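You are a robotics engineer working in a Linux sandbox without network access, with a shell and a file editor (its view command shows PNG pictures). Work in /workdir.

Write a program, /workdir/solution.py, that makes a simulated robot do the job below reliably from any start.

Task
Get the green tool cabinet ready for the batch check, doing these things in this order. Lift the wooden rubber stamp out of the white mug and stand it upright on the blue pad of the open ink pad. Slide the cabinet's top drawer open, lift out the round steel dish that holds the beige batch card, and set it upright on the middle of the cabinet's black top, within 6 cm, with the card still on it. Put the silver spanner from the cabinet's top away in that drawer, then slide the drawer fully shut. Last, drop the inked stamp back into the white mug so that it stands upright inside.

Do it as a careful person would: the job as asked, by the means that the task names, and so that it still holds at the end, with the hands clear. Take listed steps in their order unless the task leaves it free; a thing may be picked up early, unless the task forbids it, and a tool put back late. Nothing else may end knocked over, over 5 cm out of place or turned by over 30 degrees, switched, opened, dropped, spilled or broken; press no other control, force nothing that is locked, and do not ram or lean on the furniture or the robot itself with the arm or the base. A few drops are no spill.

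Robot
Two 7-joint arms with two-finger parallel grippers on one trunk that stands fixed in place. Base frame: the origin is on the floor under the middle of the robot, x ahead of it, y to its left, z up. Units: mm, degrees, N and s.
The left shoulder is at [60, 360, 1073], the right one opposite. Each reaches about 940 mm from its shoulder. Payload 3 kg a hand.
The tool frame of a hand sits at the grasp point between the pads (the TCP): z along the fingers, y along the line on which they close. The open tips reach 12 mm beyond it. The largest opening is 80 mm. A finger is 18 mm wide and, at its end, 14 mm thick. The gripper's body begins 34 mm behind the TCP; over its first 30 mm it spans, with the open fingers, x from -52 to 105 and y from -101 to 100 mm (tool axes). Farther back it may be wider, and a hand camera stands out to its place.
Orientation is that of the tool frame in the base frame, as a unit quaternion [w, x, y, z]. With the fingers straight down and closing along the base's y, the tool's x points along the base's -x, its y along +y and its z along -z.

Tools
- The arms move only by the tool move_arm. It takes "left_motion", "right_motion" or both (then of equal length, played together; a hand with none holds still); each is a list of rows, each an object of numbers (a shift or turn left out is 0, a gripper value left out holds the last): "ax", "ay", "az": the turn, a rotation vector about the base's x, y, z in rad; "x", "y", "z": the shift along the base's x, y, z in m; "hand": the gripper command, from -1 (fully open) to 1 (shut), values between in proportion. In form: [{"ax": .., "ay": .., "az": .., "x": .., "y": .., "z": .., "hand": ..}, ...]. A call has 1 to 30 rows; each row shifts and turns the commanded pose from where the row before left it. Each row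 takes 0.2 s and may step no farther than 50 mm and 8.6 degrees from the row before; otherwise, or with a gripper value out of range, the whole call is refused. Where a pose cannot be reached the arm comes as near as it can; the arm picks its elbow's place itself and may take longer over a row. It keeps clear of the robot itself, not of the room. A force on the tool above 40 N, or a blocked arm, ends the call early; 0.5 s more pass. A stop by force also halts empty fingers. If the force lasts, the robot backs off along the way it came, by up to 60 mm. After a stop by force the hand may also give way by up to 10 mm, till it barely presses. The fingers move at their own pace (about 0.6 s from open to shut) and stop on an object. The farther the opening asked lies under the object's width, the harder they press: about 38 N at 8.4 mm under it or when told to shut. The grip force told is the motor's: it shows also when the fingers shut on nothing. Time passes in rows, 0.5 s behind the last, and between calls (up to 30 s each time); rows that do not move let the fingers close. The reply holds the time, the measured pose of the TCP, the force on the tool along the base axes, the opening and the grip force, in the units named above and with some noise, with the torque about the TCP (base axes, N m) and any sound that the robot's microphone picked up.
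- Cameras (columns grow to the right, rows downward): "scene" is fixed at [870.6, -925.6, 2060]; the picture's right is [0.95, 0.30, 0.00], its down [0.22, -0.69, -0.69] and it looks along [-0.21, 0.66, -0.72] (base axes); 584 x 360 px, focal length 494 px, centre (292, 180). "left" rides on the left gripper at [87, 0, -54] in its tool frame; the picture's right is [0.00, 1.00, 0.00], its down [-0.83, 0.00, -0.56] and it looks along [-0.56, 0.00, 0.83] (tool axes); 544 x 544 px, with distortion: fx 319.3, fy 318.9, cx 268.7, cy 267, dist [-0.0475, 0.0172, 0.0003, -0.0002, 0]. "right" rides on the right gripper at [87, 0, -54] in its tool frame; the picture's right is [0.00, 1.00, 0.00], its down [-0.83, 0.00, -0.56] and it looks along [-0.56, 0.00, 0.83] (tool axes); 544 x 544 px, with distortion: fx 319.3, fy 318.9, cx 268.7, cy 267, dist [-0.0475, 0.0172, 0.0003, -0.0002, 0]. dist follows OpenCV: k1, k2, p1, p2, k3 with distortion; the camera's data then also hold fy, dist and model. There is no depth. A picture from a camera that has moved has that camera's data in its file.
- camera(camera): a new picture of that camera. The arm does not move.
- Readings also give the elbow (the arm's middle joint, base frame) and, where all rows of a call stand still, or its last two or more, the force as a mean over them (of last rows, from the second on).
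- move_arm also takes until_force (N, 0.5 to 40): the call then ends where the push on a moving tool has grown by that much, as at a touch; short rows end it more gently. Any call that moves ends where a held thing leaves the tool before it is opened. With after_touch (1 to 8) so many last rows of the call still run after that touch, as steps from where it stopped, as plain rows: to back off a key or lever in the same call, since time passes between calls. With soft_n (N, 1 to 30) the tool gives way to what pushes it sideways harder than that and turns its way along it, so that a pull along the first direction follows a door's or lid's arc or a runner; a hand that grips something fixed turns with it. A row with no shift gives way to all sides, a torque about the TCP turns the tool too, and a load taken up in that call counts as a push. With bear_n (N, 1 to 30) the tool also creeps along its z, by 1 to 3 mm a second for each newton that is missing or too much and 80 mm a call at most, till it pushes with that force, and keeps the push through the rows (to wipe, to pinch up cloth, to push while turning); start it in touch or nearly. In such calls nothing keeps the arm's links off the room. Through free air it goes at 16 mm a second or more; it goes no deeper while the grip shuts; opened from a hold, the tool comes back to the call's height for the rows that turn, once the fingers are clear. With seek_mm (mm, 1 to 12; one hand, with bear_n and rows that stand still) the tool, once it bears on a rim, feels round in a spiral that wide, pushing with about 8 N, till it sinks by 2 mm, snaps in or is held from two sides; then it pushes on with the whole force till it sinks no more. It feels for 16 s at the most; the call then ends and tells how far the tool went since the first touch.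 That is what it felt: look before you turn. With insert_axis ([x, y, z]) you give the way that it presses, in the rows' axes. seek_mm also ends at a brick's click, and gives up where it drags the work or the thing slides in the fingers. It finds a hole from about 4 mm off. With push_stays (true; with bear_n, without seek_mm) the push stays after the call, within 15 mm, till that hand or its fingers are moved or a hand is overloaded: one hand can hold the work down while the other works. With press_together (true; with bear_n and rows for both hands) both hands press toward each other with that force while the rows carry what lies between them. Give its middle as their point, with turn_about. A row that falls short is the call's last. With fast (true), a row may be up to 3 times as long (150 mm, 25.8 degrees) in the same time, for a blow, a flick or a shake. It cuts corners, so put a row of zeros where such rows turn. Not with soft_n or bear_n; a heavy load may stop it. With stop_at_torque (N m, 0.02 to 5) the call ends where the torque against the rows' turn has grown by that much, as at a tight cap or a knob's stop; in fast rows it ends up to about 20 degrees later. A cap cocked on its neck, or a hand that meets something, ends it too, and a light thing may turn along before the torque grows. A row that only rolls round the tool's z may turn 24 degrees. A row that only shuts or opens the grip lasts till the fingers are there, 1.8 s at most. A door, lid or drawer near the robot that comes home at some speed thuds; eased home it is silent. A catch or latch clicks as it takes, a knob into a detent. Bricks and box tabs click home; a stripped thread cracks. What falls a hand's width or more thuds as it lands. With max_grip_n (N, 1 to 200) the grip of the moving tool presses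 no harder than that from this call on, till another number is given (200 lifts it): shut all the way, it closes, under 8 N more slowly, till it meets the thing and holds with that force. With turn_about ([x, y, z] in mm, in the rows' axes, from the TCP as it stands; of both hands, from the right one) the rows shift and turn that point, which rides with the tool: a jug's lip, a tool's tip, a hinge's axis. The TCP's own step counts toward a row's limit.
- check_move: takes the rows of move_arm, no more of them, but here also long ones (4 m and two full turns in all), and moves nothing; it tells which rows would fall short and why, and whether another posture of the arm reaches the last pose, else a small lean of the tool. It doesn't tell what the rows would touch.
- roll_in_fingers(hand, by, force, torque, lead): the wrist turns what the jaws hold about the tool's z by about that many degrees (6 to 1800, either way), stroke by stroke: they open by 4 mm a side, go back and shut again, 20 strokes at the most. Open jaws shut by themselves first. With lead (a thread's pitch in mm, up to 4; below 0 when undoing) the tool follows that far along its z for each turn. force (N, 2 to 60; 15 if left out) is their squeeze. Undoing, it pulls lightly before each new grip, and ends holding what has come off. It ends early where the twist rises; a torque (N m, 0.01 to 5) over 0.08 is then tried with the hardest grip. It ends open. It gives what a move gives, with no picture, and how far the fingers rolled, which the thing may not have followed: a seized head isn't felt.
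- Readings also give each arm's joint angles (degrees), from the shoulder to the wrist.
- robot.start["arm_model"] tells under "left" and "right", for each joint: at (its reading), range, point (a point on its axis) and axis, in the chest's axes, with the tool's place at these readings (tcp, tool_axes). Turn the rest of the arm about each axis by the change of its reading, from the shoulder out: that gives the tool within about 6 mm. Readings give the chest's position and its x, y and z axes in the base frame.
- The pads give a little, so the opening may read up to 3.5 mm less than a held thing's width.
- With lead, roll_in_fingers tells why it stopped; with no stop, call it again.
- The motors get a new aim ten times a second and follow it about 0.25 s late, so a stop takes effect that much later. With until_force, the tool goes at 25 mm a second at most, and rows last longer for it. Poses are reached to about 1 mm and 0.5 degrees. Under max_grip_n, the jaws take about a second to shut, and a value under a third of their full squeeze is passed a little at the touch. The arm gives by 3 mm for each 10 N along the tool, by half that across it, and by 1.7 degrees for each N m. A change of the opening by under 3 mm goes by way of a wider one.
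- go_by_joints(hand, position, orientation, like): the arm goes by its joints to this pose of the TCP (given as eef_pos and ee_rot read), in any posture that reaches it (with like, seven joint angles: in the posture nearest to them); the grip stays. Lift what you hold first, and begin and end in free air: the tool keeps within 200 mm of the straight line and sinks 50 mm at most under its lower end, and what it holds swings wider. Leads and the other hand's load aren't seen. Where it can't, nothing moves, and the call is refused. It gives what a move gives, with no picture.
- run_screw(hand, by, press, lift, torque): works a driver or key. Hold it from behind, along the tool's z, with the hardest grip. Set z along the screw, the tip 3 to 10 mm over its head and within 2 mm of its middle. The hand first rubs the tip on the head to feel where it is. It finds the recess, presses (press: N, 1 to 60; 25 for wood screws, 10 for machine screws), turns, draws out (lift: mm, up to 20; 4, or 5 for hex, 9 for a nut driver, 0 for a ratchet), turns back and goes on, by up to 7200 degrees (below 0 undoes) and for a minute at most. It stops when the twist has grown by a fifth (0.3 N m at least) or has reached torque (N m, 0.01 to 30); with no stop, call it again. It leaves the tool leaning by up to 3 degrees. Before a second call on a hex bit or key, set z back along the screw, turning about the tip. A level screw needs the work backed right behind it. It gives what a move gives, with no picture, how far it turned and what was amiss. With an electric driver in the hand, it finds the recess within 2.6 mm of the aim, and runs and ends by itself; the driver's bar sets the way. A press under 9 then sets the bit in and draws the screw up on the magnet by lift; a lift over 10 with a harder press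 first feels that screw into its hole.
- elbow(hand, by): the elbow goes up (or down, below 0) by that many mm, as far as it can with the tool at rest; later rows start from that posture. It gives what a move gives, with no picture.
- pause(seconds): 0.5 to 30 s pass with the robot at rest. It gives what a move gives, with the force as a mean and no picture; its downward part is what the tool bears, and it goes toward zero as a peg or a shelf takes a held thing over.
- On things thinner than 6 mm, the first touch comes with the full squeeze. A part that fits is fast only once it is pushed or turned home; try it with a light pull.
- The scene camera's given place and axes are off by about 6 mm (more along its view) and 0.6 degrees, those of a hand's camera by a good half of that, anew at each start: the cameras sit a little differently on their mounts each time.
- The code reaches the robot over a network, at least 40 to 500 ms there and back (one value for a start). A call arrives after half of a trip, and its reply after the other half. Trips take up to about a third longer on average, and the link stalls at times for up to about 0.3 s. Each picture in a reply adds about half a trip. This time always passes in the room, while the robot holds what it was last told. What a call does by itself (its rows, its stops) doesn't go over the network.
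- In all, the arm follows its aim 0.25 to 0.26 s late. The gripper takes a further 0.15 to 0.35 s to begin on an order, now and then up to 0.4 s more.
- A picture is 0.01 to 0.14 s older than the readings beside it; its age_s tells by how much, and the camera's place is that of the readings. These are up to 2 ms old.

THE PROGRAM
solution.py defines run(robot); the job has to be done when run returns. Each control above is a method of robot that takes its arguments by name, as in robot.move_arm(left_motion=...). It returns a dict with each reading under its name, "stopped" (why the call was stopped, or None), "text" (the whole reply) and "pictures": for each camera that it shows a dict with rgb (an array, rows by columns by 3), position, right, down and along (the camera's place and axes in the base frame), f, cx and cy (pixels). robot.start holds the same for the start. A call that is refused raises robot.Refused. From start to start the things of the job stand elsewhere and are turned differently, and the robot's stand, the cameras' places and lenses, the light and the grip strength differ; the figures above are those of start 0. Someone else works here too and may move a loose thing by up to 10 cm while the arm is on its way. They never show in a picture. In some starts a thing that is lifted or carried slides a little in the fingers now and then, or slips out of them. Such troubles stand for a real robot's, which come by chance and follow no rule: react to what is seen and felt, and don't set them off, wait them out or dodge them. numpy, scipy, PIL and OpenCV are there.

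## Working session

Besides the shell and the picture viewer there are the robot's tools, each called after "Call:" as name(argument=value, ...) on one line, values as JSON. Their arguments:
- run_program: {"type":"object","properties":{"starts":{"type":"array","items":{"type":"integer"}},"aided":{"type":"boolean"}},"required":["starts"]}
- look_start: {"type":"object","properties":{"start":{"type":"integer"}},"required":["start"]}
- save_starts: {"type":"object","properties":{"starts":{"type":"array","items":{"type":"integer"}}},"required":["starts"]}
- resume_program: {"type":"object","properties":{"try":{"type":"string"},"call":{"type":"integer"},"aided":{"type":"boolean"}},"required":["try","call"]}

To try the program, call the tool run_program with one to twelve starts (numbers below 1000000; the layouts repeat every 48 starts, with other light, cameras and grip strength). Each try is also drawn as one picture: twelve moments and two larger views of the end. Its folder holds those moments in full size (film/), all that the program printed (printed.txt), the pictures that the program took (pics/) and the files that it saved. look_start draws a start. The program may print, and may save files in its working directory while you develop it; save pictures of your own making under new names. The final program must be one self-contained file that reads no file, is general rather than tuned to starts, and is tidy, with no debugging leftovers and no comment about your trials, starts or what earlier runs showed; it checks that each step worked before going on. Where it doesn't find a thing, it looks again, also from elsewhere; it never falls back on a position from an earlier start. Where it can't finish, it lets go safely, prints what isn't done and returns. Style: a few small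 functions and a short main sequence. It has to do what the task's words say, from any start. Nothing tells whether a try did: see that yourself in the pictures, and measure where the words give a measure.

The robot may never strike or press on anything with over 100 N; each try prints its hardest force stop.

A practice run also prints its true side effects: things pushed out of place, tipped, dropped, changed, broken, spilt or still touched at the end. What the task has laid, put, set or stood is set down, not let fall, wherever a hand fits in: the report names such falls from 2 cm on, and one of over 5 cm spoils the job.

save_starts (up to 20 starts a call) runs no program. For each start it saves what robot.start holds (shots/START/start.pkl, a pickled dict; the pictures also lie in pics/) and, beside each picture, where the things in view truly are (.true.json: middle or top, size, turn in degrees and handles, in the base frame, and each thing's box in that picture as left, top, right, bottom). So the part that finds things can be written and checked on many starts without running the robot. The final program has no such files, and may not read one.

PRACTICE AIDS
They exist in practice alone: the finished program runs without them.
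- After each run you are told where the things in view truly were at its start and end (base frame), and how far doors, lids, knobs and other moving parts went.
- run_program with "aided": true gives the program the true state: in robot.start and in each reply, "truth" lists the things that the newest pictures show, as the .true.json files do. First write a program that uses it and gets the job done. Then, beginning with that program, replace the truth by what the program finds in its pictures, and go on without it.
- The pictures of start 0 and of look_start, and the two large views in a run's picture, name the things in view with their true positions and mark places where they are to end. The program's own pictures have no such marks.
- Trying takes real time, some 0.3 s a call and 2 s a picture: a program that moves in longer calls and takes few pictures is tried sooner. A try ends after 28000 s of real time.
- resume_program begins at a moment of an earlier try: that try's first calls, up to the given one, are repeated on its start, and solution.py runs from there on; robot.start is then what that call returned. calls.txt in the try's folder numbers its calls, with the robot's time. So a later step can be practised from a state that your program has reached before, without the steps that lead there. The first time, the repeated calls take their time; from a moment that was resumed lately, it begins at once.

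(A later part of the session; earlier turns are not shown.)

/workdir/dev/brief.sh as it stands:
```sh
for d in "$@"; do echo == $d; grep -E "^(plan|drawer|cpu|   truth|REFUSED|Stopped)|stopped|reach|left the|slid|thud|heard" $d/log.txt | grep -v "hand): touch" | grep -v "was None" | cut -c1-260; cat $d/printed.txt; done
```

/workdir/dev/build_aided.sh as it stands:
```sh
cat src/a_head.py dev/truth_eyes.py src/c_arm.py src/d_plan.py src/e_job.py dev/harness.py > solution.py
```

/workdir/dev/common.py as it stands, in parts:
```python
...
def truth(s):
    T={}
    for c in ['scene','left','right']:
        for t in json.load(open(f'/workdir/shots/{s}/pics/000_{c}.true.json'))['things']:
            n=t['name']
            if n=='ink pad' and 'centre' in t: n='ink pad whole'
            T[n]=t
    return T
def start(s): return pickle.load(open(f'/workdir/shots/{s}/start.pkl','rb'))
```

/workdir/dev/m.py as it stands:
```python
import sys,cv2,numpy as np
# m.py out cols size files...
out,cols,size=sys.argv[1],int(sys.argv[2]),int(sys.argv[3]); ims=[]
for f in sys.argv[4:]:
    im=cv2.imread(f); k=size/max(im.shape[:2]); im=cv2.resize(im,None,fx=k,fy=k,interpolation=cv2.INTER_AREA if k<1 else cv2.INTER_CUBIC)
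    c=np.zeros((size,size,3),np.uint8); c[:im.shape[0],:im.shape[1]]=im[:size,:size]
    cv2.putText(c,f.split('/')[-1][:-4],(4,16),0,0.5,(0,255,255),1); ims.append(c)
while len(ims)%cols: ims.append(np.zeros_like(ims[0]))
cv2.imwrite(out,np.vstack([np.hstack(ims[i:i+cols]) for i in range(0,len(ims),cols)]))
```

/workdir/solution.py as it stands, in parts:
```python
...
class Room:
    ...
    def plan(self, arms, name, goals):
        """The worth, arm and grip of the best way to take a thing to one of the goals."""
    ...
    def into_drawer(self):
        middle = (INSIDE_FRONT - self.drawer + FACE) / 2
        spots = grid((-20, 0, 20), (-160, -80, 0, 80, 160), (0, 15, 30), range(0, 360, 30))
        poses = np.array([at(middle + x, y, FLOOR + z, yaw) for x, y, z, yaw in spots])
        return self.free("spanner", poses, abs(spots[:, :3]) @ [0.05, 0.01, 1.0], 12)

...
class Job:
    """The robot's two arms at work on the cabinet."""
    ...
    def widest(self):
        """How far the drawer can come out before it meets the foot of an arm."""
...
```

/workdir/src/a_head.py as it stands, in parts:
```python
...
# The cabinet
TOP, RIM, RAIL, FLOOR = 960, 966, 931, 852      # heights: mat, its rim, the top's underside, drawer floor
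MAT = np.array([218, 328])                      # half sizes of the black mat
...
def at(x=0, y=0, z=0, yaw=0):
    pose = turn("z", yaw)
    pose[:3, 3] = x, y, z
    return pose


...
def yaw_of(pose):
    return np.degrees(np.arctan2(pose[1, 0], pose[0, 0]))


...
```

Call:
run_program(starts=[2,0,40,20,18,29], aided=true)

```text
start 2: the program ran to its end; ended at 259 s after 149 calls; force stops 0; side effects: none; picture: runs/011_start2/film.png
truly, at the start (base frame, mm): rubber stamp middle [761.0, -200.0, 1003.0], turned 0.0 degrees; ink pad top [918.0, 220.0, 974.0], turned 60.0 degrees; top tool cabinet drawer middle [769.0, 0.0, 872.0], slid to 0.0 (shut 0.0, open 375.0); tool cabinet top top [868.0, 0.0, 960.0], turned -90.0 degrees; spanner middle [711.0, 13.0, 964.0], turned 127.0 degrees; enamel mug middle [776.0, -200.0, 1000.0], turned 0.0 degrees
truly, at the end (base frame, mm): rubber stamp middle [763.0, -199.0, 1003.0], turned 0.0 degrees; ink pad top [918.0, 220.0, 974.0], turned 60.0 degrees; top tool cabinet drawer middle [769.0, 0.0, 872.0], slid to -0.0 (shut 0.0, open 375.0); steel parts dish middle [870.0, 2.0, 977.0], turned 2.0 degrees; tool cabinet top top [868.0, 0.0, 960.0], turned -90.0 degrees; enamel mug middle [777.0, -198.0, 1000.0], turned 0.0 degrees; rubber mallet middle [420.0, -778.0, 929.0], turned 85.0 degrees
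truly, parts that move: top tool cabinet drawer slides from 0 (shut) to 375 (open) mm: 0 at the start, 0 to 363.8 on the way, -0 at the end; second tool cabinet drawer slides from 0 (shut) to 375 (open) mm: 0 at the start, 0 to 0 on the way, 0 at the end; third tool cabinet drawer slides from 0 (shut) to 375 (open) mm: 0 at the start, 0 to 0 on the way, 0 at the end

start 0: the program ran to its end; ended at 319 s after 153 calls; force stops 0; side effects: none; picture: runs/011_start0/film.png
truly, at the start (base frame, mm): rubber stamp middle [875.0, -45.0, 1003.0], turned 45.0 degrees; ink pad top [627.0, 349.0, 974.0], turned -160.0 degrees; top tool cabinet drawer middle [685.0, 49.0, 872.0], slid to 0.0 (shut 0.0, open 375.0); tool cabinet top top [755.0, 119.0, 960.0], turned -45.0 degrees; spanner middle [742.0, -94.0, 964.0], turned -62.0 degrees; enamel mug middle [885.0, -34.0, 1000.0], turned 45.0 degrees
truly, at the end (base frame, mm): rubber stamp middle [875.0, -44.0, 1003.0], turned -31.0 degrees; ink pad top [627.0, 349.0, 974.0], turned -160.0 degrees; top tool cabinet drawer middle [685.0, 49.0, 872.0], slid to -0.0 (shut 0.0, open 375.0); steel parts dish middle [755.0, 116.0, 977.0], turned 125.0 degrees; tool cabinet top top [755.0, 119.0, 960.0], turned -45.0 degrees; enamel mug middle [886.0, -34.0, 1000.0], turned 45.0 degrees
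truly, parts that move: top tool cabinet drawer slides from 0 (shut) to 375 (open) mm: 0 at the start, 0 to 364.3 on the way, -0 at the end; second tool cabinet drawer slides from 0 (shut) to 375 (open) mm: 0 at the start, 0 to 0 on the way, 0 at the end; third tool cabinet drawer slides from 0 (shut) to 375 (open) mm: 0 at the start, 0 to 0 on the way, 0 at the end; fourth tool cabinet drawer slides from 0 (shut) to 375 (open) mm: 0 at the start, 0 to 0 on the way, 0 at the end

start 40: the program ran to its end; ended at 20 s after 11 calls; force stops 1, the hardest at 40 N; side effects: none; picture: runs/011_start40/film.png
truly, at the start (base frame, mm): rubber stamp middle [955.0, -177.0, 1003.0], turned 45.0 degrees; ink pad top [876.0, 142.0, 974.0], turned 49.0 degrees; top tool cabinet drawer middle [756.0, -92.0, 872.0], slid to 0.0 (shut 0.0, open 375.0); tool cabinet top top [826.0, -23.0, 960.0], turned -45.0 degrees; spanner middle [600.0, 16.0, 964.0], turned 21.0 degrees; enamel mug middle [965.0, -166.0, 1000.0], turned 45.0 degrees
truly, at the end (base frame, mm): rubber stamp middle [949.0, -173.0, 1003.0], turned 41.0 degrees; ink pad top [876.0, 142.0, 974.0], turned 49.0 degrees; top tool cabinet drawer middle [756.0, -92.0, 872.0], slid to 0.0 (shut 0.0, open 375.0); tool cabinet top top [826.0, -23.0, 960.0], turned -45.0 degrees; spanner middle [600.0, 16.0, 964.0], turned 21.0 degrees; enamel mug middle [962.0, -166.0, 1000.0], turned 47.0 degrees; ink pad middle [849.0, 165.0, 968.0], turned 49.0 degrees; second tool cabinet drawer middle [756.0, -92.0, 779.0], slid to 0.0 (shut 0.0, open 375.0)
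truly, parts that move: top tool cabinet drawer slides from 0 (shut) to 375 (open) mm: 0 at the start, 0 to 0 on the way, 0 at the end; second tool cabinet drawer slides from 0 (shut) to 375 (open) mm: 0 at the start, 0 to 0 on the way, 0 at the end; third tool cabinet drawer slides from 0 (shut) to 375 (open) mm: 0 at the start, 0 to 0 on the way, 0 at the end
Stopped: the stamp or its place is out of my reach. Not done: stand the stamp on the ink pad; open the top drawer; set the dish on the middle of the top; put the spanner in the drawer; shut the drawer; put the stamp back in the mug

start 20: the program ran to its end; ended at 210 s after 122 calls; force stops 2, the hardest at 40 N; side effects: none; picture: runs/011_start20/film.png
truly, at the start (base frame, mm): rubber stamp middle [898.0, -50.0, 1003.0], turned 45.0 degrees; ink pad top [815.0, 305.0, 974.0], turned 101.0 degrees; top tool cabinet drawer middle [756.0, 49.0, 872.0], slid to 0.0 (shut 0.0, open 375.0); tool cabinet top top [826.0, 119.0, 960.0], turned -45.0 degrees; spanner middle [583.0, 160.0, 964.0], turned 121.0 degrees; enamel mug middle [909.0, -39.0, 1000.0], turned 45.0 degrees
truly, at the end (base frame, mm): rubber stamp middle [816.0, 304.0, 1013.0], turned 101.0 degrees; ink pad top [815.0, 306.0, 974.0], turned 101.0 degrees; top tool cabinet drawer middle [500.0, -208.0, 872.0], slid to 362.6 (shut 0.0, open 375.0); steel parts dish middle [823.0, 120.0, 977.0], turned 65.0 degrees; tool cabinet top top [826.0, 119.0, 960.0], turned -45.0 degrees; spanner middle [544.0, -163.0, 856.0], turned 46.0 degrees; top tool cabinet drawer inside top [563.0, -144.0, 852.0], turned -45.0 degrees; enamel mug middle [909.0, -42.0, 1000.0], turned 46.0 degrees
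truly, parts that move: top tool cabinet drawer slides from 0 (shut) to 375 (open) mm: 0 at the start, 0 to 362.6 on the way, 362.6 at the end; second tool cabinet drawer slides from 0 (shut) to 375 (open) mm: 0 at the start, 0 to 0 on the way, 0 at the end; third tool cabinet drawer slides from 0 (shut) to 375 (open) mm: 0 at the start, 0 to 0 on the way, 0 at the end; fourth tool cabinet drawer slides from 0 (shut) to 375 (open) mm: 0 at the start, 0 to 0 on the way, 0 at the end
Stopped: it found no way there; nothing moved. Not done: shut the drawer; put the stamp back in the mug

start 18: the program ran to its end; ended at 251 s after 156 calls; force stops 0; side effects: none; picture: runs/011_start18/film.png
truly, at the start (base frame, mm): rubber stamp middle [747.0, -200.0, 1003.0], turned 0.0 degrees; ink pad top [817.0, 153.0, 974.0], turned -79.0 degrees; top tool cabinet drawer middle [769.0, 0.0, 872.0], slid to 0.0 (shut 0.0, open 375.0); tool cabinet top top [868.0, 0.0, 960.0], turned -90.0 degrees; spanner middle [667.0, -30.0, 964.0], turned 90.0 degrees; enamel mug middle [762.0, -200.0, 1000.0], turned 0.0 degrees
truly, at the end (base frame, mm): rubber stamp middle [816.0, 154.0, 1013.0], turned 99.0 degrees; ink pad top [817.0, 153.0, 974.0], turned -79.0 degrees; top tool cabinet drawer middle [405.0, 0.0, 872.0], slid to 363.9 (shut 0.0, open 375.0); steel parts dish middle [868.0, 4.0, 977.0], turned -158.0 degrees; tool cabinet top top [868.0, 0.0, 960.0], turned -90.0 degrees; spanner middle [667.0, -30.0, 964.0], turned 90.0 degrees; top tool cabinet drawer inside top [495.0, 0.0, 852.0], turned -90.0 degrees; enamel mug middle [762.0, -200.0, 1000.0], turned 0.0 degrees; batch card middle [868.0, 4.0, 974.0], turned -158.0 degrees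; ink pad middle [853.0, 160.0, 968.0], turned -79.0 degrees; second tool cabinet drawer middle [769.0, 0.0, 779.0], slid to 0.0 (shut 0.0, open 375.0); third tool cabinet drawer middle [769.0, 0.0, 685.0], slid to 0.0 (shut 0.0, open 375.0); rubber mallet middle [420.0, -778.0, 929.0], turned 85.0 degrees
truly, parts that move: top tool cabinet drawer slides from 0 (shut) to 375 (open) mm: 0 at the start, 0 to 363.9 on the way, 363.9 at the end; second tool cabinet drawer slides from 0 (shut) to 375 (open) mm: 0 at the start, 0 to 0 on the way, 0 at the end; third tool cabinet drawer slides from 0 (shut) to 375 (open) mm: 0 at the start, 0 to 0 on the way, 0 at the end; fourth tool cabinet drawer slides from 0 (shut) to 375 (open) mm: 0 at the start, 0 to 0 on the way, 0 at the end
Stopped: the spanner didn't get there. Not done: put the spanner in the drawer; shut the drawer; put the stamp back in the mug

start 29: the program ran to its end; ended at 51 s after 31 calls; force stops 0; side effects: none; picture: runs/011_start29/film.png
truly, at the start (base frame, mm): rubber stamp middle [686.0, 375.0, 1003.0], turned 45.0 degrees; ink pad top [624.0, 750.0, 974.0], turned 74.0 degrees; top tool cabinet drawer middle [544.0, 473.0, 872.0], slid to 0.0 (shut 0.0, open 375.0); tool cabinet top top [614.0, 543.0, 960.0], turned -45.0 degrees; spanner middle [550.0, 365.0, 964.0], turned 115.0 degrees; enamel mug middle [697.0, 385.0, 1000.0], turned 45.0 degrees
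truly, at the end (base frame, mm): rubber stamp middle [624.0, 752.0, 1013.0], turned 74.0 degrees; ink pad top [624.0, 750.0, 974.0], turned 74.0 degrees; top tool cabinet drawer middle [425.0, 354.0, 872.0], slid to 167.9 (shut 0.0, open 375.0); steel parts dish middle [510.0, 343.0, 870.0], turned 152.0 degrees; tool cabinet top top [614.0, 543.0, 960.0], turned -45.0 degrees; spanner middle [550.0, 365.0, 964.0], turned 115.0 degrees; enamel mug middle [697.0, 385.0, 1000.0], turned 45.0 degrees; ink pad middle [589.0, 760.0, 968.0], turned 74.0 degrees
truly, parts that move: top tool cabinet drawer slides from 0 (shut) to 375 (open) mm: 0 at the start, 0 to 167.9 on the way, 167.9 at the end; second tool cabinet drawer slides from 0 (shut) to 375 (open) mm: 0 at the start, 0 to 0 on the way, 0 at the end; third tool cabinet drawer slides from 0 (shut) to 375 (open) mm: 0 at the start, 0 to 0 on the way, 0 at the end; fourth tool cabinet drawer slides from 0 (shut) to 375 (open) mm: 0 at the start, 0 to 0 on the way, 0 at the end
Stopped: the dish or its place is out of my reach. Not done: set the dish on the middle of the top; put the spanner in the drawer; shut the drawer; put the stamp back in the mug
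```

```bash
cd /workdir; cut -c1-250 runs/011_start40/log.txt | tail -22; echo; tail -32 runs/011_start20/log.txt | cut -c1-250; sh dev/brief.sh runs/011_start20 runs/011_start0; grep -h "  off" runs/011_start{2,0}/log.txt | head -50 | tr '\n' ';' | sed 's/      off//g'
```

```text
   truth stamp [ -17.7 -200.1  964. ] 0 tilt 0 was None
   truth pad [152.   81.3 974. ] 4 tilt None was None
   truth spanner [-132.2  187.4  960. ] -24 tilt 1 was None
   truth mug [ -18.3 -199.4  960. ] 0 tilt 0 was None
#1 camera scene
plan stamp -3.5 right False
#2 3.6 L go_b 0  [ 502.   544.8 1349.1] F [ 0.  -1.4  0.4] w 79.8 q [-23  -9   0  88   0 102   1] stopped (left hand): the force on the tool passed its limit at 40 N (the readings are from after the stop); the commanded pose is now the measured one
#3 7.0 R go_b 0  [ 931.1 -181.7 1220.1] F [-0.2  0.4  0.4] w 80.0 q [15 50 -5 40 -9 44 18]
#4 8.9 R move 1  [ 931.1 -181.9 1220.3] F [-0.6 -0.3  0.9] w 36.6 q [15 50 -5 40 -9 44 18]
#5 10.5 R move 3  [ 953.9 -176.5 1123.8] F [-0.6 -0.2  0.4] w 36.6 q [ 15  57  -6  42 -10  35  20]
#6 camera right
#7 12.8 R move 5  [ 954.  -177.2 1060.2] F [-0.1 -0.7  1.4] w 36.6 q [ 16  58  -7  50 -11  26  22]
      off [-0.3 -0.   1.4] lean 48
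#8 14.8 R move 1 4 [ 954.1 -176.8 1038.6] F [-0.1 -0.2  0.1] w 36.6 q [ 16  59  -8  51 -11  24  23] stopped in row 1 (right hand): touch
      off [0.1 0.2 3.8] lean 48
#9 16.3 R move 1  [ 954.4 -178.1 1038.6] F [-0.3  0.  -0.7] w 29.8 q [ 16  59  -7  51 -11  24  23]
#10 18.5 R move 7  [ 954.4 -177.  1121.5] F [-0.2  0.9 -0.6] w 25.8 q [ 15  57  -6  43 -10  34  19]
      off [ 0.2 -0.2 -1.3] lean 48
#11 19.9 R move 18  [ 924.2 -161.2 1124.5] F [ 0.2 -0.9  1.1] w 0.1 q [13 46 -1 62 -8 24 11] stopped in row 3 (right hand): the held thing left the tool; the commanded pose is now the measured one
      off [ 111.9 -436.4    1.7] lean 48
plan stamp -160.1 right True
cpu 1.538997645

plan spanner 30.8 left True
#104 185.1 L move 4  [ 536.9 -161.9 1220.3] F [ 0.   0.2 -0.3] w 26.2 q [ 39  38  18  42 -11 101 -84]
      off [-1.7  1.8  0.3] lean 0
#105 187.4 L go_b 0  [ 577.2  157.9 1220.1] F [-0.3  0.2  0.4] w 26.2 q [ 18  -1   4  98   0  83 -37]
#106 188.2 L move 1  [ 577.1  157.8 1220.2] F [0.2 0.  0.4] w 26.2 q [ 18  -1   4  98   0  83 -37]
#107 189.6 L move 4  [ 576.   157.8 1084.4] F [ 0.  -0.8  0.8] w 26.2 q [ 18   1   4 116   0  64 -36]
      off [-0.8  0.6  2.4] lean 0
#108 camera left
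#109 191.4 L move 6  [575.7 156.7 995.1] F [-1.   0.4  0.6] w 26.2 q [ 17   6   4 123  -1  51 -36]
      off [-1.8 -0.  -0.9] lean 0
#110 192.9 L move 1 4 [576.5 156.1 972.8] F [ 0.5 -0.5 -0.3] w 26.2 q [ 17   8   4 124  -1  48 -36]
      off [-1.7 -1.   0.8] lean 0
#111 194.1 L move 1  [576.5 156.2 972.9] F [-0.1  0.4  0.8] w 12.7 q [ 17   8   4 124  -1  48 -36]
#112 196.2 L move 8  [ 576.4  157.9 1082.2] F [-0.4  0.3 -0.9] w 12.7 q [ 17   1   4 116   0  63 -36]
#113 199.4 L move 12  [ 542.9 -165.3 1081.4] F [-0.1 -0.7 -1.2] w 12.7 q [ 35  32  17  74  -9  76 -83]
#114 camera left
   held spanner [-400.2    0.  1069. ] 0 tilt 1
#115 200.3 L move 1  [ 543.  -165.  1081.3] F [ 0.9 -0.9  0.4] w 12.7 q [ 35  32  17  74  -9  76 -83]
#116 203.2 L move 12  [ 543.3 -164.5  875.3] F [-0.5 -0.1 -1.3] w 12.7 q [ 35  43  15  86 -13  53 -80]
      off [ 1.2 -0.6 -0.7] lean 0
#117 204.6 L move 1 3 [ 543.8 -164.1  865.1] F [ 0.  -0.8  0.8] w 12.7 q [ 35  44  15  86 -14  52 -80] stopped in row 1 (left hand): touch
      off [ 1.8 -0.6  9.1] lean 0
#118 205.8 L move 1  [ 543.8 -164.1  865. ] F [-0.4 -0.1  0.2] w 26.6 q [ 35  44  15  86 -14  52 -80]
#119 208.3 L move 10  [ 541.6 -165.8 1083.5] F [-0.2 -0.2  0.3] w 26.6 q [ 34  32  19  73 -10  77 -83]
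      off [-0.9 -0.3  1.5] lean 0
#120 camera left
   truth spanner [-398.8    0.   852. ] 1 tilt 1 was [-399.7   -0.7  853.1]
shove left [-655.1   80.   921.3] 7.56776475773872e-15
#121 210.0 L move 4  [ 539.2 -163.2 1220.5] F [0.5 0.2 0. ] w 26.6 q [ 40  41  18  37 -12 104 -84]
      off [-0.9 -0.7  0.5] lean 0
REFUSED go_by_joints it found no way there; nothing moved
cpu 25.915415432
== runs/011_start20
plan stamp 4.0 right False
   truth mug [ -70.7 -172.8  960. ] 1 tilt 0 was [ -68.5 -170.4  960. ]
   truth stamp [-109.6   -2.1  960. ] 1 tilt 0 was [-108.3    0.6  965. ]
plan stamp 28.9 left True
#38 56.9 L go_b 0  [ 695.8  432.6 1285.3] F [ 0.4 -0.3  0.3] w 36.1 q [ -3  21  -6  58   4 101 -60] stopped (left hand): the force on the tool passed its limit at 40 N (the readings are from after the stop); the commanded pose is now the measured one
drawer 168.58747058350525
drawer 363.12979003062765
plan dish 30.8 left True
   truth dish [ -1.4   2.8 960. ] 20 tilt 0 was [ -1.2   0.2 962.5]
plan spanner 30.8 left True
#85 147.6 L move 8  [ 583.9  160.5 1066.2] F [ 0.4 -0.2 -0.4] w 0.0 q [ 21   3   0 116   0  62 -38] stopped in row 8 (left hand): the held thing left the tool; the commanded pose is now the measured one
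   truth spanner [-147.8  202.9  960. ] 77 tilt 1 was [-142.8  200.8  960. ]
plan spanner 30.8 left True
#94 162.8 L move 1  [577.9 157.9 972.8] F [ 1.1 -0.7  0.8] w 13.7 q [ 20   8   1 124  -1  48 -36] stopped in row 1 (left hand): the force on the tool passed its limit at 40 N (the readings are from after the stop); the commanded pose is now the measured one
   truth spanner [-148.5  203.6  960. ] 77 tilt 1 was [-401.6    0.3  852.4]
plan spanner 30.8 left True
   truth spanner [-398.8    0.   852. ] 1 tilt 1 was [-399.7   -0.7  853.1]
REFUSED go_by_joints it found no way there; nothing moved
cpu 25.915415432
Stopped: it found no way there; nothing moved. Not done: shut the drawer; put the stamp back in the mug
== runs/011_start0
plan stamp 4.0 right False
   truth stamp [-109.6  119.5  960. ] 0 tilt 0 was [-108.6  118.7  961.8]
plan stamp 30.8 left True
drawer 170.2138161802344
drawer 364.4732929148821
plan dish 30.8 left True
   truth dish [ -2.1  -2.1 960. ] 80 tilt 0 was [ -1.   -0.3 966.8]
plan spanner 16.4 left True
   truth spanner [-180.3 -202.9  960. ] -107 tilt 1 was [-159.8 -141.4  960. ]
plan spanner 12.5 right True
#112 236.0 R move 29  [ 719.  -254.8  921. ] F [ 0.2 -0.5  0.5] w 0.0 q [  2  25   7 113  24  26 -57] heard: click
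drawer 0.04443686888936327
plan stamp 30.8 left False
plan stamp 4.0 right True
cpu 20.818158812
 [-0.1  1.8  0.7] lean 24; [1.2 1.6 0.2] lean 24; [1.4 1.1 9.1] lean 24; [-1.3 -0.1  0.3] lean 24; [2.1 1.1 1.1] lean 24; [-0.3  1.7 -1.3] lean 24; [-1.8  1.7  0. ] lean 24; [0.5 0.  1.2] lean 24; [ 1.3  0.7 -0.2] lean 24; [-0.   1.   7.5] lean 24; [-3.5 -0.3 -2.2] lean 24; [-1.8 -1.8  0.7] lean 24; [-1.4  0.7  0.3] lean 32; [-1.9  1.  -1. ] lean 32; [-1.   0.5  0.6] lean 32; [-0.5 -1.7 -0.1] lean 32; [1.2 1.4 0.4] lean 32; [1.3 1.3 0.1] lean 32; [ 0.4 -1.   0.7] lean 32; [ 0.6 -1.   8.4] lean 32; [-2.4  2.2 -1.9] lean 32; [-1.6  1.5 -1.6] lean 32; [-1.4  0.   0.2] lean 90; [-2.5  0.   1.9] lean 90; [-1.1 -0.4  2.1] lean 45; [-0.5 -1.4  1.7] lean 45; [-1.  -1.7 -0.7] lean 0; [-1.  -0.8  0.9] lean 0; [0.9 0.3 1.1] lean 0; [1.1 0.4 0.6] lean 0; [-0.8 -0.6  3.2] lean 0; [-2.6 -1.5  0.6] lean 44; [1.  0.6 0.5] lean 44; [ 0.5  1.8 -1.2] lean 44; [-0.3  0.4 -2. ] lean 44; [-1.9  0.3  1.2] lean 44; [-1.5 -0.  -0.2] lean 44; [-0.6 -0.6  1.3] lean 44; [ 0.4 -0.7 11.3] lean 44; [-1.  -2.7 -0.5] lean 44; [-2.  -1.1  0.8] lean 44; [-1.5 -0.7 -1.1] lean 0; [-1.7  0.1  1. ] lean 0; [-2.2  1.3  0.5] lean 0; [-1.5  1.7 -1.1] lean 0; [-0.2  1.2  0. ] lean 0; [1.3 0.6 8.5] lean 0; [-3.2  1.5  0.2] lean 0; [-1.4  2.4 -0.5] lean 0; [0.1 0.  1.8] lean 22;
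```

```bash
cd /workdir; grep -n -A14 -m1 "plan spanner" runs/011_start18/log.txt | cut -c1-200; sh dev/brief.sh runs/011_start29; python dev/m.py /tmp/a.png 2 584 runs/011_start29/film/11*.png runs/011_start40/film/1[01]*.png runs/011_start20/film/11*.png
```

```text
119:plan spanner 9.2 left True
120-#77 131.8 L move 3  [ 788.9   50.7 1220.3] F [ 0.2  0.5 -0.8] w 23.7 q [  29   41   -8   42   -5   78 -104]
121-      off [-0.9  1.1  0.3] lean 22
122-#78 133.7 L go_b 0  [ 654.9  -22.  1220.8] F [0.2 0.2 0.7] w 23.7 q [ 33  37  -1  42   0 101 -57]
123-#79 135.0 L move 1  [ 654.8  -22.3 1220.4] F [ 0.1 -0.1 -0.5] w 31.5 q [ 33  37  -1  42   0 101 -57]
124-#80 136.4 L move 4  [ 664.7  -28.9 1081.6] F [-0.5  0.3  0.3] w 26.4 q [ 33  32   0  71   0  77 -57]
125-      off [-2.3  1.1 -0.4] lean 0
126-#81 camera left
127-#82 138.3 L move 6  [666.1 -29.  996.4] F [-0.6 -0.7  0.1] w 26.4 q [ 32  35   1  79   0  66 -57]
128-      off [-0.9  1.   0.4] lean 0
129-#83 139.8 L move 1 4 [667.  -29.2 982.5] F [0.8 1.  0.9] w 26.4 q [ 32  36   1  80   0  64 -57] stopped in row 1 (left hand): touch
130-      off [ 0.   0.8 10.5] lean 0
131-#84 140.6 L move 1  [666.9 -29.2 982.6] F [ 0.2 -0.5 -0.2] w 26.4 q [ 32  36   1  80  -1  64 -57]
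132-#85 142.0 L move 4  [ 668.7  -30.1 1083.3] F [ 0.9 -1.   0. ] w 26.4 q [ 32  33   1  70  -1  77 -57]
133-      off [ 1.7 -0.1  1.3] lean 0
== runs/011_start29
plan stamp 30.8 left True
drawer 169.5067093990479
plan dish -inf None True
cpu 16.576499906000002
Stopped: the dish or its place is out of my reach. Not done: set the dish on the middle of the top; put the spanner in the drawer; shut the drawer; put the stamp back in the mug
```

View /tmp/a.png

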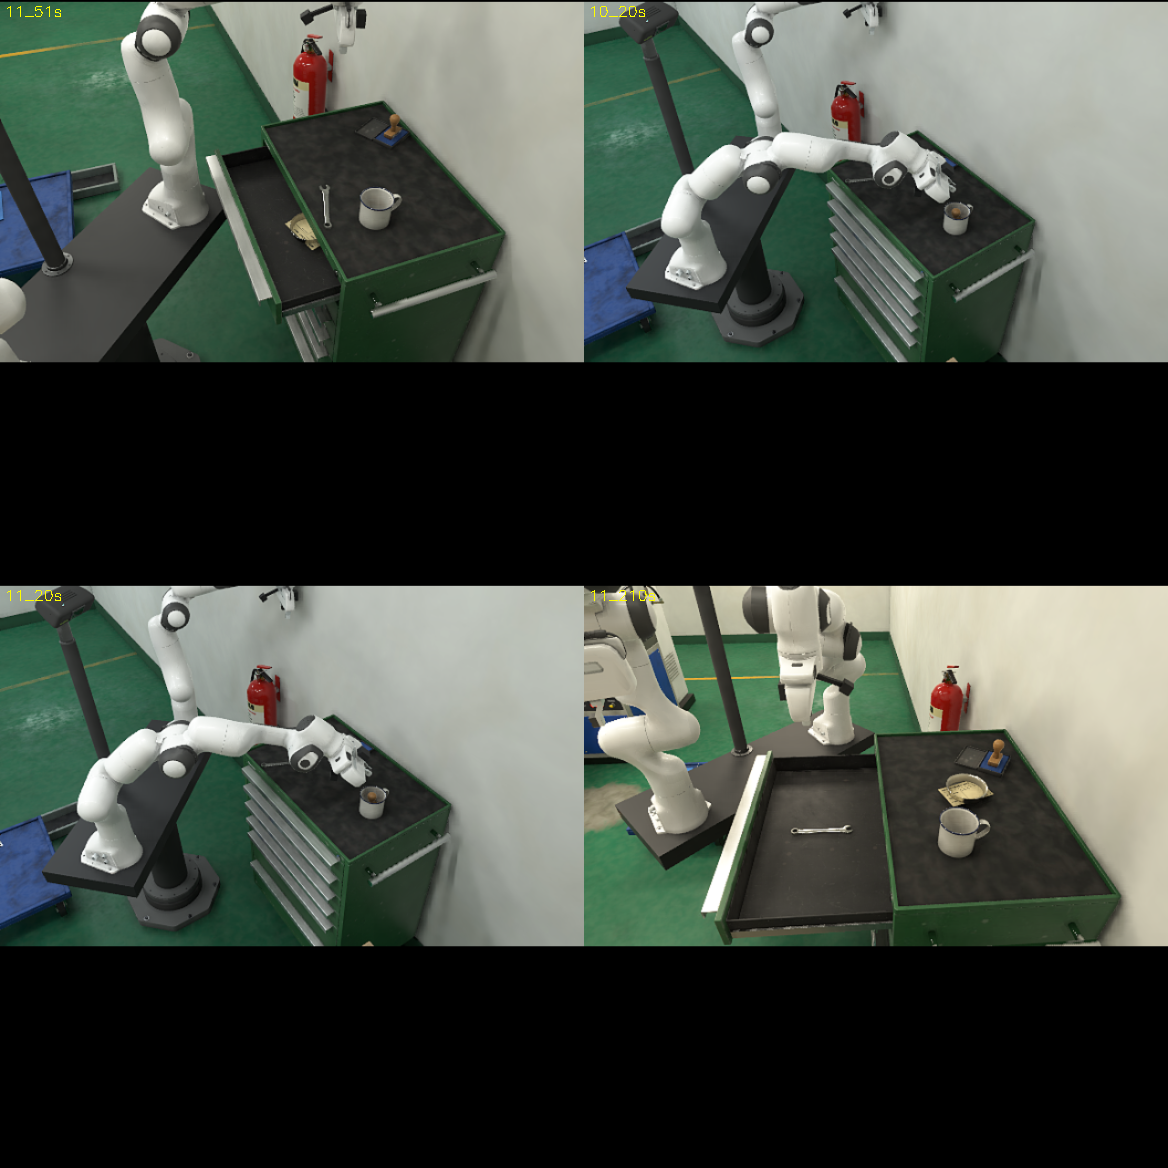

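```bash
cd /workdir; grep -A16 -E "^#8[2]" runs/011_start20/log.txt | cut -c1-200 | grep -v "  off"; grep -A6 -E "^#93" runs/011_start20/log.txt | cut -c1-200;  cat dev/common.py; cat dev/rect.py; python - <<'E'
import sys; sys.path.insert(0,'/workdir/dev')
from common import *
from rect import *
import numpy as np
print(truth(18))
E
```

```text
#82 142.3 L move 6  [581.6 160.5 995.3] F [-0.3 -0.3 -0.4] w 25.9 q [ 21   7   0 122   0  52 -38]
#83 144.2 L move 1 4 [582.1 159.7 972.4] F [ 0.4  0.4 -0.2] w 25.9 q [ 21   9   0 123   0  49 -38] stopped in row 1 (left hand): touch
#84 145.3 L move 1  [582.3 159.6 973.6] F [ 0.6 -0.9  0.3] w 12.5 q [ 21   9   0 123   0  49 -38]
#85 147.6 L move 8  [ 583.9  160.5 1066.2] F [ 0.4 -0.2 -0.4] w 0.0 q [ 21   3   0 116   0  62 -38] stopped in row 8 (left hand): the held thing left the tool; the commanded pose is now the measured o
#86 camera scene
   truth spanner [-147.8  202.9  960. ] 77 tilt 1 was [-142.8  200.8  960. ]
plan spanner 30.8 left True
#87 155.3 L move 4  [ 584.2  158.3 1219.5] F [ 0.2  0.3 -0.5] w 0.0 q [ 20   0   1  96   0  84 -38]
#88 156.0 L go_b 0  [ 578.5  157.9 1220. ] F [-0.1 -0.8  0. ] w 0.0 q [ 21  -1   1  98   0  84 -37]
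#89 157.2 L move 1  [ 578.4  157.9 1220.1] F [-0.4 -0.6 -0.1] w 26.1 q [ 21  -1   1  98   0  84 -37]
#90 158.6 L move 4  [ 579.8  158.5 1082.2] F [ 0.  -0.3  0.2] w 26.1 q [ 20   1   1 115   0  64 -37]
#91 camera left
#92 160.4 L move 6  [577.9 157.8 995.9] F [0.4 0.2 1.3] w 26.1 q [ 20   6   1 122   0  52 -37]
#93 161.9 L move 1 4 [578.1 157.7 972.4] F [-0.8  0.7  1.1] w 26.1 q [ 20   8   2 123   0  48 -37]
#94 162.8 L move 1  [577.9 157.9 972.8] F [ 1.1 -0.7  0.8] w 13.7 q [ 20   8   1 124  -1  48 -36] stopped in row 1 (left hand): the force on the tool passed its limit at 40 N (the readings are from af
#95 165.0 L move 8  [ 576.7  158.  1082.7] F [-0.1  0.2 -0.8] w 18.3 q [ 20   1   2 116   0  63 -36]
      off [-0.9  0.9  0.7] lean 0
#96 168.1 L move 12  [ 542.5 -163.7 1081.8] F [-0.1  0.3 -0.5] w 18.3 q [ 34  31  18  74 -10  76 -83]
      off [ 1.2  0.6 -0.2] lean 0
#97 camera left
import json,pickle,numpy as np
def truth(s):
    T={}
    for c in ['scene','left','right']:
        for t in json.load(open(f'/workdir/shots/{s}/pics/000_{c}.true.json'))['things']:
            n=t['name']
            if n=='ink pad' and 'centre' in t: n='ink pad whole'
            T[n]=t
    return T
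def start(s): return pickle.load(open(f'/workdir/shots/{s}/start.pkl','rb'))
from base import *
from common import *
def cab(s):
    T=truth(s); c=np.array(T['tool cabinet top']['top']); a=-np.array(T['top tool cabinet drawer']['axis']); return c,np.degrees(np.arctan2(a[1],a[0]))
def rectify(pic,c,yaw,z,U,V,k):
    uu,vv=np.meshgrid(np.arange(*U,k),np.arange(*V,k),indexing='ij')
    P=np.stack([uu,vv,0*uu],-1)@Rz(yaw).T+[c[0],c[1],z]
    px=project(pic,P).reshape(*uu.shape,2).astype(np.float32)
    return cv2.remap(pic['rgb'][:,:,::-1],px[...,0],px[...,1],cv2.INTER_LINEAR)
if __name__=='__main__':
    np.set_printoptions(precision=0,suppress=True)
    P=lambda s,c:start(s)['pictures'][c]
    print('post',onplane(P(0,'scene'),[(100,195)],740),onplane(P(20,'scene'),[(158,165)],740),onplane(P(18,'scene'),[(490,183)],740))
    print('post top',tri([(P(0,'scene'),(28,22)),(P(18,'scene'),(548,45))]))
    k=544/440
    print('wall foot',onplane(P(1,'left'),[(330*k,163*k)],0)-cab(1)[0],onplane(P(7,'left'),[(380*k,186*k)],0)-cab(7)[0])
    p=P(15,'scene');q=P(11,'scene')
    obs=[]
    for s,px in [(15,(440,10)),(16,(428,7)),(17,(433,26)),(11,(430,82)),(2,(407,42))]:
        p=dict(P(s,'scene')); p['position']=p['position']-cab(s)[0]*[1,1,0]; obs.append((p,px))
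    print('extinguisher top',tri(obs))
{'rubber stamp': {'name': 'rubber stamp', 'centre': [747.0, -200.0, 1003.0], 'size': [62.0, 32.0, 78.0], 'yaw': 0.0, 'tilt': 0, 'foot_top_z': [964.0, 1042.0], 'handles': [[747.0, -200.0, 1025.0]], 'box': [305, 314, 331, 340]}, 'ink pad': {'name': 'ink pad', 'top': [817.0, 153.0, 974.0], 'size': [96.0, 58.0], 'yaw': -79.0}, 'top tool cabinet drawer': {'name': 'top tool cabinet drawer', 'centre': [769.0, 0.0, 872.0], 'handles': [[606.0, 0.0, 912.0]], 'moves': 'slides', 'axis': [-1.0, 0.0, 0.0], 'now': 0.0, 'shut_open': [0.0, 375.0], 'box': [240, 202, 550, 232]}, 'tool cabinet top': {'name': 'tool cabinet top', 'top': [868.0, 0.0, 960.0], 'size': [656.0, 436.0], 'yaw': -90.0}, 'spanner': {'name': 'spanner', 'centre': [667.0, -30.0, 964.0], 'size': [174.0, 30.0, 9.0], 'yaw': 90.0, 'tilt': 1, 'foot_top_z': [958.0, 969.0], 'handles': [[668.0, -29.0, 964.0]], 'box': [375, 248, 494, 268]}, 'enamel mug': {'name': 'enamel mug', 'centre': [762.0, -200.0, 1000.0], 'size': [118.0, 86.0, 80.0], 'yaw': 0.0, 'tilt': 0, 'foot_top_z': [960.0, 1040.0], 'handles': [[819.0, -200.0, 1011.0]], 'box': [289, 280, 353, 360]}}
```

```bash
cd /workdir; sed -i 's/TOP, RIM, RAIL, FLOOR = 960, 966/TOP, RIM, RAIL, FLOOR = 960, 972/' src/a_head.py; sh dev/build_aided.sh; cat > dev/offl.py <<'E'
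import sys; sys.path.insert(0,'/workdir'); sys.path.insert(0,'/workdir/dev')
import numpy as np, common
import solution as S
S.log=lambda *a:None
class R: pass
def job(s):
    r=R(); r.start=common.start(s); T=common.truth(s); r.start['truth']=list(T.values()); return S.Job(r)
if __name__=='__main__':
  for s in range(48):
    j=job(s); room=j.room; T=room.things
    if len(T)<4: print(s,'missing',list(T)); continue
    w=j.widest(); mug=T['mug'][:3,3]
    d=min(np.hypot(*(mug-a.shoulder)[:2]) for a in j.arms)
    T['stamp']=T['pad'].copy(); T['dish']=S.at(z=960); room.drawer=w
    p=room.plan(j.arms,'spanner',room.into_drawer())
    lean=np.degrees(np.arccos(-p[2][2,2])) if p[1] else -1
    print(s,'widest %d mug %d'%(w,d),'spanner',T['spanner'][:2,3].round(),round(S.yaw_of(T['spanner'])),'worth %.0f'%p[0],p[1] and p[1].name,'lean %.0f'%lean, p[1] and round(p[2][0,3]))
E
python dev/offl.py
```

```text
0 widest 365 mug 872 spanner [-160. -141.] -107 worth 16 left lean 12 -48
1 widest 365 mug 731 spanner [-95. 141.] -11 worth 31 left lean 0 0
2 widest 365 mug 718 spanner [-157.   13.] 127 worth 31 left lean 0 0
3 widest 365 mug 749 spanner [-95. -45.] 83 worth 23 right lean 0 -36
4 widest 365 mug 662 spanner [-131.  -97.] -6 worth 12 left lean 12 -48
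5 widest 365 mug 742 spanner [-162. -120.] -101 worth 26 left lean 0 -24
6 widest 365 mug 747 spanner [-176.  -27.] -110 worth 28 left lean 0 -12
7 widest 365 mug 841 spanner [-170.  114.] 78 worth 31 left lean 0 0
8 widest 365 mug 694 spanner [-193.  -39.] 87 worth 9 left lean 0 0
9 widest 365 mug 807 spanner [-180.  -60.] 70 worth 26 left lean 0 24
10 widest 223 mug 659 spanner [-184.  -14.] 89 worth 14 left lean 0 -12
11 widest 365 mug 710 spanner [-109.  158.] -84 worth 31 left lean 0 0
12 widest 365 mug 765 spanner [-195.  -42.] -82 worth 6 left lean 0 0
13 widest 365 mug 807 spanner [-128.   -4.] -63 worth 22 left lean 0 -36
14 widest 365 mug 708 spanner [-183.   -8.] 99 worth 20 left lean 0 0
15 widest 365 mug 745 spanner [-171.  -50.] -110 worth 31 left lean 0 0
16 widest 365 mug 730 spanner [-139.  219.] -154 worth 31 left lean 0 0
17 widest 365 mug 672 spanner [-181.   -9.] -109 worth 24 left lean 0 -12
18 widest 365 mug 704 spanner [-201.  -30.] 90 worth 9 left lean 0 0
19 widest 365 mug 731 spanner [-23. 100.] -4 worth 15 left lean 0 -12
20 widest 365 mug 893 spanner [-143.  201.] 76 worth 31 left lean 0 0
21 widest 365 mug 692 spanner [-132.   86.] -85 worth 31 left lean 0 0
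22 widest 365 mug 760 spanner [-125.   40.] 108 worth 26 left lean 0 24
23 widest 174 mug 610 spanner [-141.  152.] 101 worth 0 left lean 12 24
24 widest 365 mug 855 spanner [-127.  119.] 15 worth 31 left lean 0 0
25 widest 365 mug 662 spanner [-202.  -70.] -83 worth 9 left lean 0 0
26 widest 365 mug 656 spanner [-166.  -35.] 124 worth 28 left lean 0 12
27 widest 365 mug 700 spanner [-150.  -83.] -85 worth 15 right lean 0 -24
28 widest 365 mug 702 spanner [-147.    7.] -117 worth 25 left lean 0 24
29 widest 174 mug 626 spanner [-171.  -81.] 70 worth -13 left lean 12 36
30 widest 223 mug 636 spanner [-171.   10.] -91 worth 18 left lean 0 24
31 widest 365 mug 711 spanner [  0. 120.] -166 worth 10 left lean 0 36
32 widest 365 mug 674 spanner [-174.   26.] 82 worth 31 left lean 0 0
33 widest 365 mug 643 spanner [-151.  147.] -79 worth 31 left lean 0 0
34 widest 365 mug 702 spanner [-187.  -69.] -104 worth 19 left lean 0 -48
35 widest 365 mug 702 spanner [-176.  -40.] -63 worth 28 left lean 0 12
36 widest 365 mug 752 spanner [-174.  -19.] 96 worth 31 right lean 0 0
37 widest 365 mug 658 spanner [-104.  -99.] -177 worth -15 right lean 25 48
38 widest 365 mug 706 spanner [-191.   42.] -100 worth 11 left lean 0 -48
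39 widest 365 mug 747 spanner [-115.   23.] -73 worth 21 right lean 0 -48
40 widest 365 mug 912 spanner [-132.  187.] -24 worth 31 right lean 0 0
41 widest 174 mug 660 spanner [-133.  -28.] 83 worth -3 left lean 12 24
42 widest 365 mug 696 spanner [-106.   32.] 102 worth 21 left lean 0 48
43 widest 365 mug 641 spanner [-165.    0.] 81 worth 24 left lean 0 -36
44 widest 365 mug 768 spanner [-160.  -48.] -77 worth 23 left lean 0 0
45 widest 365 mug 698 spanner [-144.   56.] 50 worth 24 left lean 0 -36
46 widest 365 mug 709 spanner [-105.  115.] 16 worth 27 left lean 0 -12
47 widest 224 mug 677 spanner [-152.  -71.] -47 worth 14 left lean 0 12
```

```bash
cd /workdir; cat > dev/shots.py <<'E'
import pickle,glob,sys,cv2,numpy as np
def shots(d):
    for f in sorted(glob.glob(d+'/shot*.pkl')):
        r=pickle.load(open(f,'rb'))
        for c,p in r['pictures'].items(): yield f,c,p,r
if __name__=='__main__':
    size=int(sys.argv[2]); cols=int(sys.argv[3]); ims=[]
    for d in sys.argv[4:]:
        for f,c,p,r in shots(d):
            if c!='scene':
                im=cv2.resize(p['rgb'][:,:,::-1],(size,size),interpolation=cv2.INTER_AREA); cv2.putText(im,f[-7:-4]+c[0],(2,14),0,.5,(0,255,255)); ims.append(im)
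    while len(ims)%cols: ims.append(ims[0]*0)
    cv2.imwrite(sys.argv[1],np.vstack([np.hstack(ims[i:i+cols]) for i in range(0,len(ims),cols)]))
E
python dev/shots.py /tmp/a.png 300 5 runs/011_start0; python - <<'E'
import pickle
r=pickle.load(open('/workdir/runs/011_start0/shot000.pkl','rb'))
print({k:(v if k!='rgb' else v.shape) for k,v in r['pictures']['left'].items()})
print({k:(v if k!='rgb' else v.shape) for k,v in r['pictures']['scene'].items()})
r=pickle.load(open('/workdir/runs/011_start0/shot006.pkl','rb')); print(list(r))
E
```

```text
{'position': array([ 384.3,  115.7, 1408.4]), 'right': array([-5.e-04,  1.e+00, -9.e-04]), 'down': array([0.8273, 0.001 , 0.5617]), 'along': array([ 5.617e-01, -5.000e-04, -8.273e-01]), 'f': 319.3, 'cx': 268.7, 'cy': 267.0, 'fy': 318.9, 'dist': array([-0.0475,  0.0172,  0.0003, -0.0002,  0.    ]), 'model': 'radial', 'age_s': 0.04, 'rgb': (544, 544, 3)}
{'position': array([ 870.6, -925.6, 2060. ]), 'right': array([0.9525, 0.3044, 0.    ]), 'down': array([ 0.2194, -0.6866, -0.6932]), 'along': array([-0.211 ,  0.6603, -0.7208]), 'f': 494.5, 'cx': 292.0, 'cy': 180.0, 'age_s': 0.096, 'rgb': (360, 584, 3)}
['stopped', 'taken', 'truth', 'pictures']
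```

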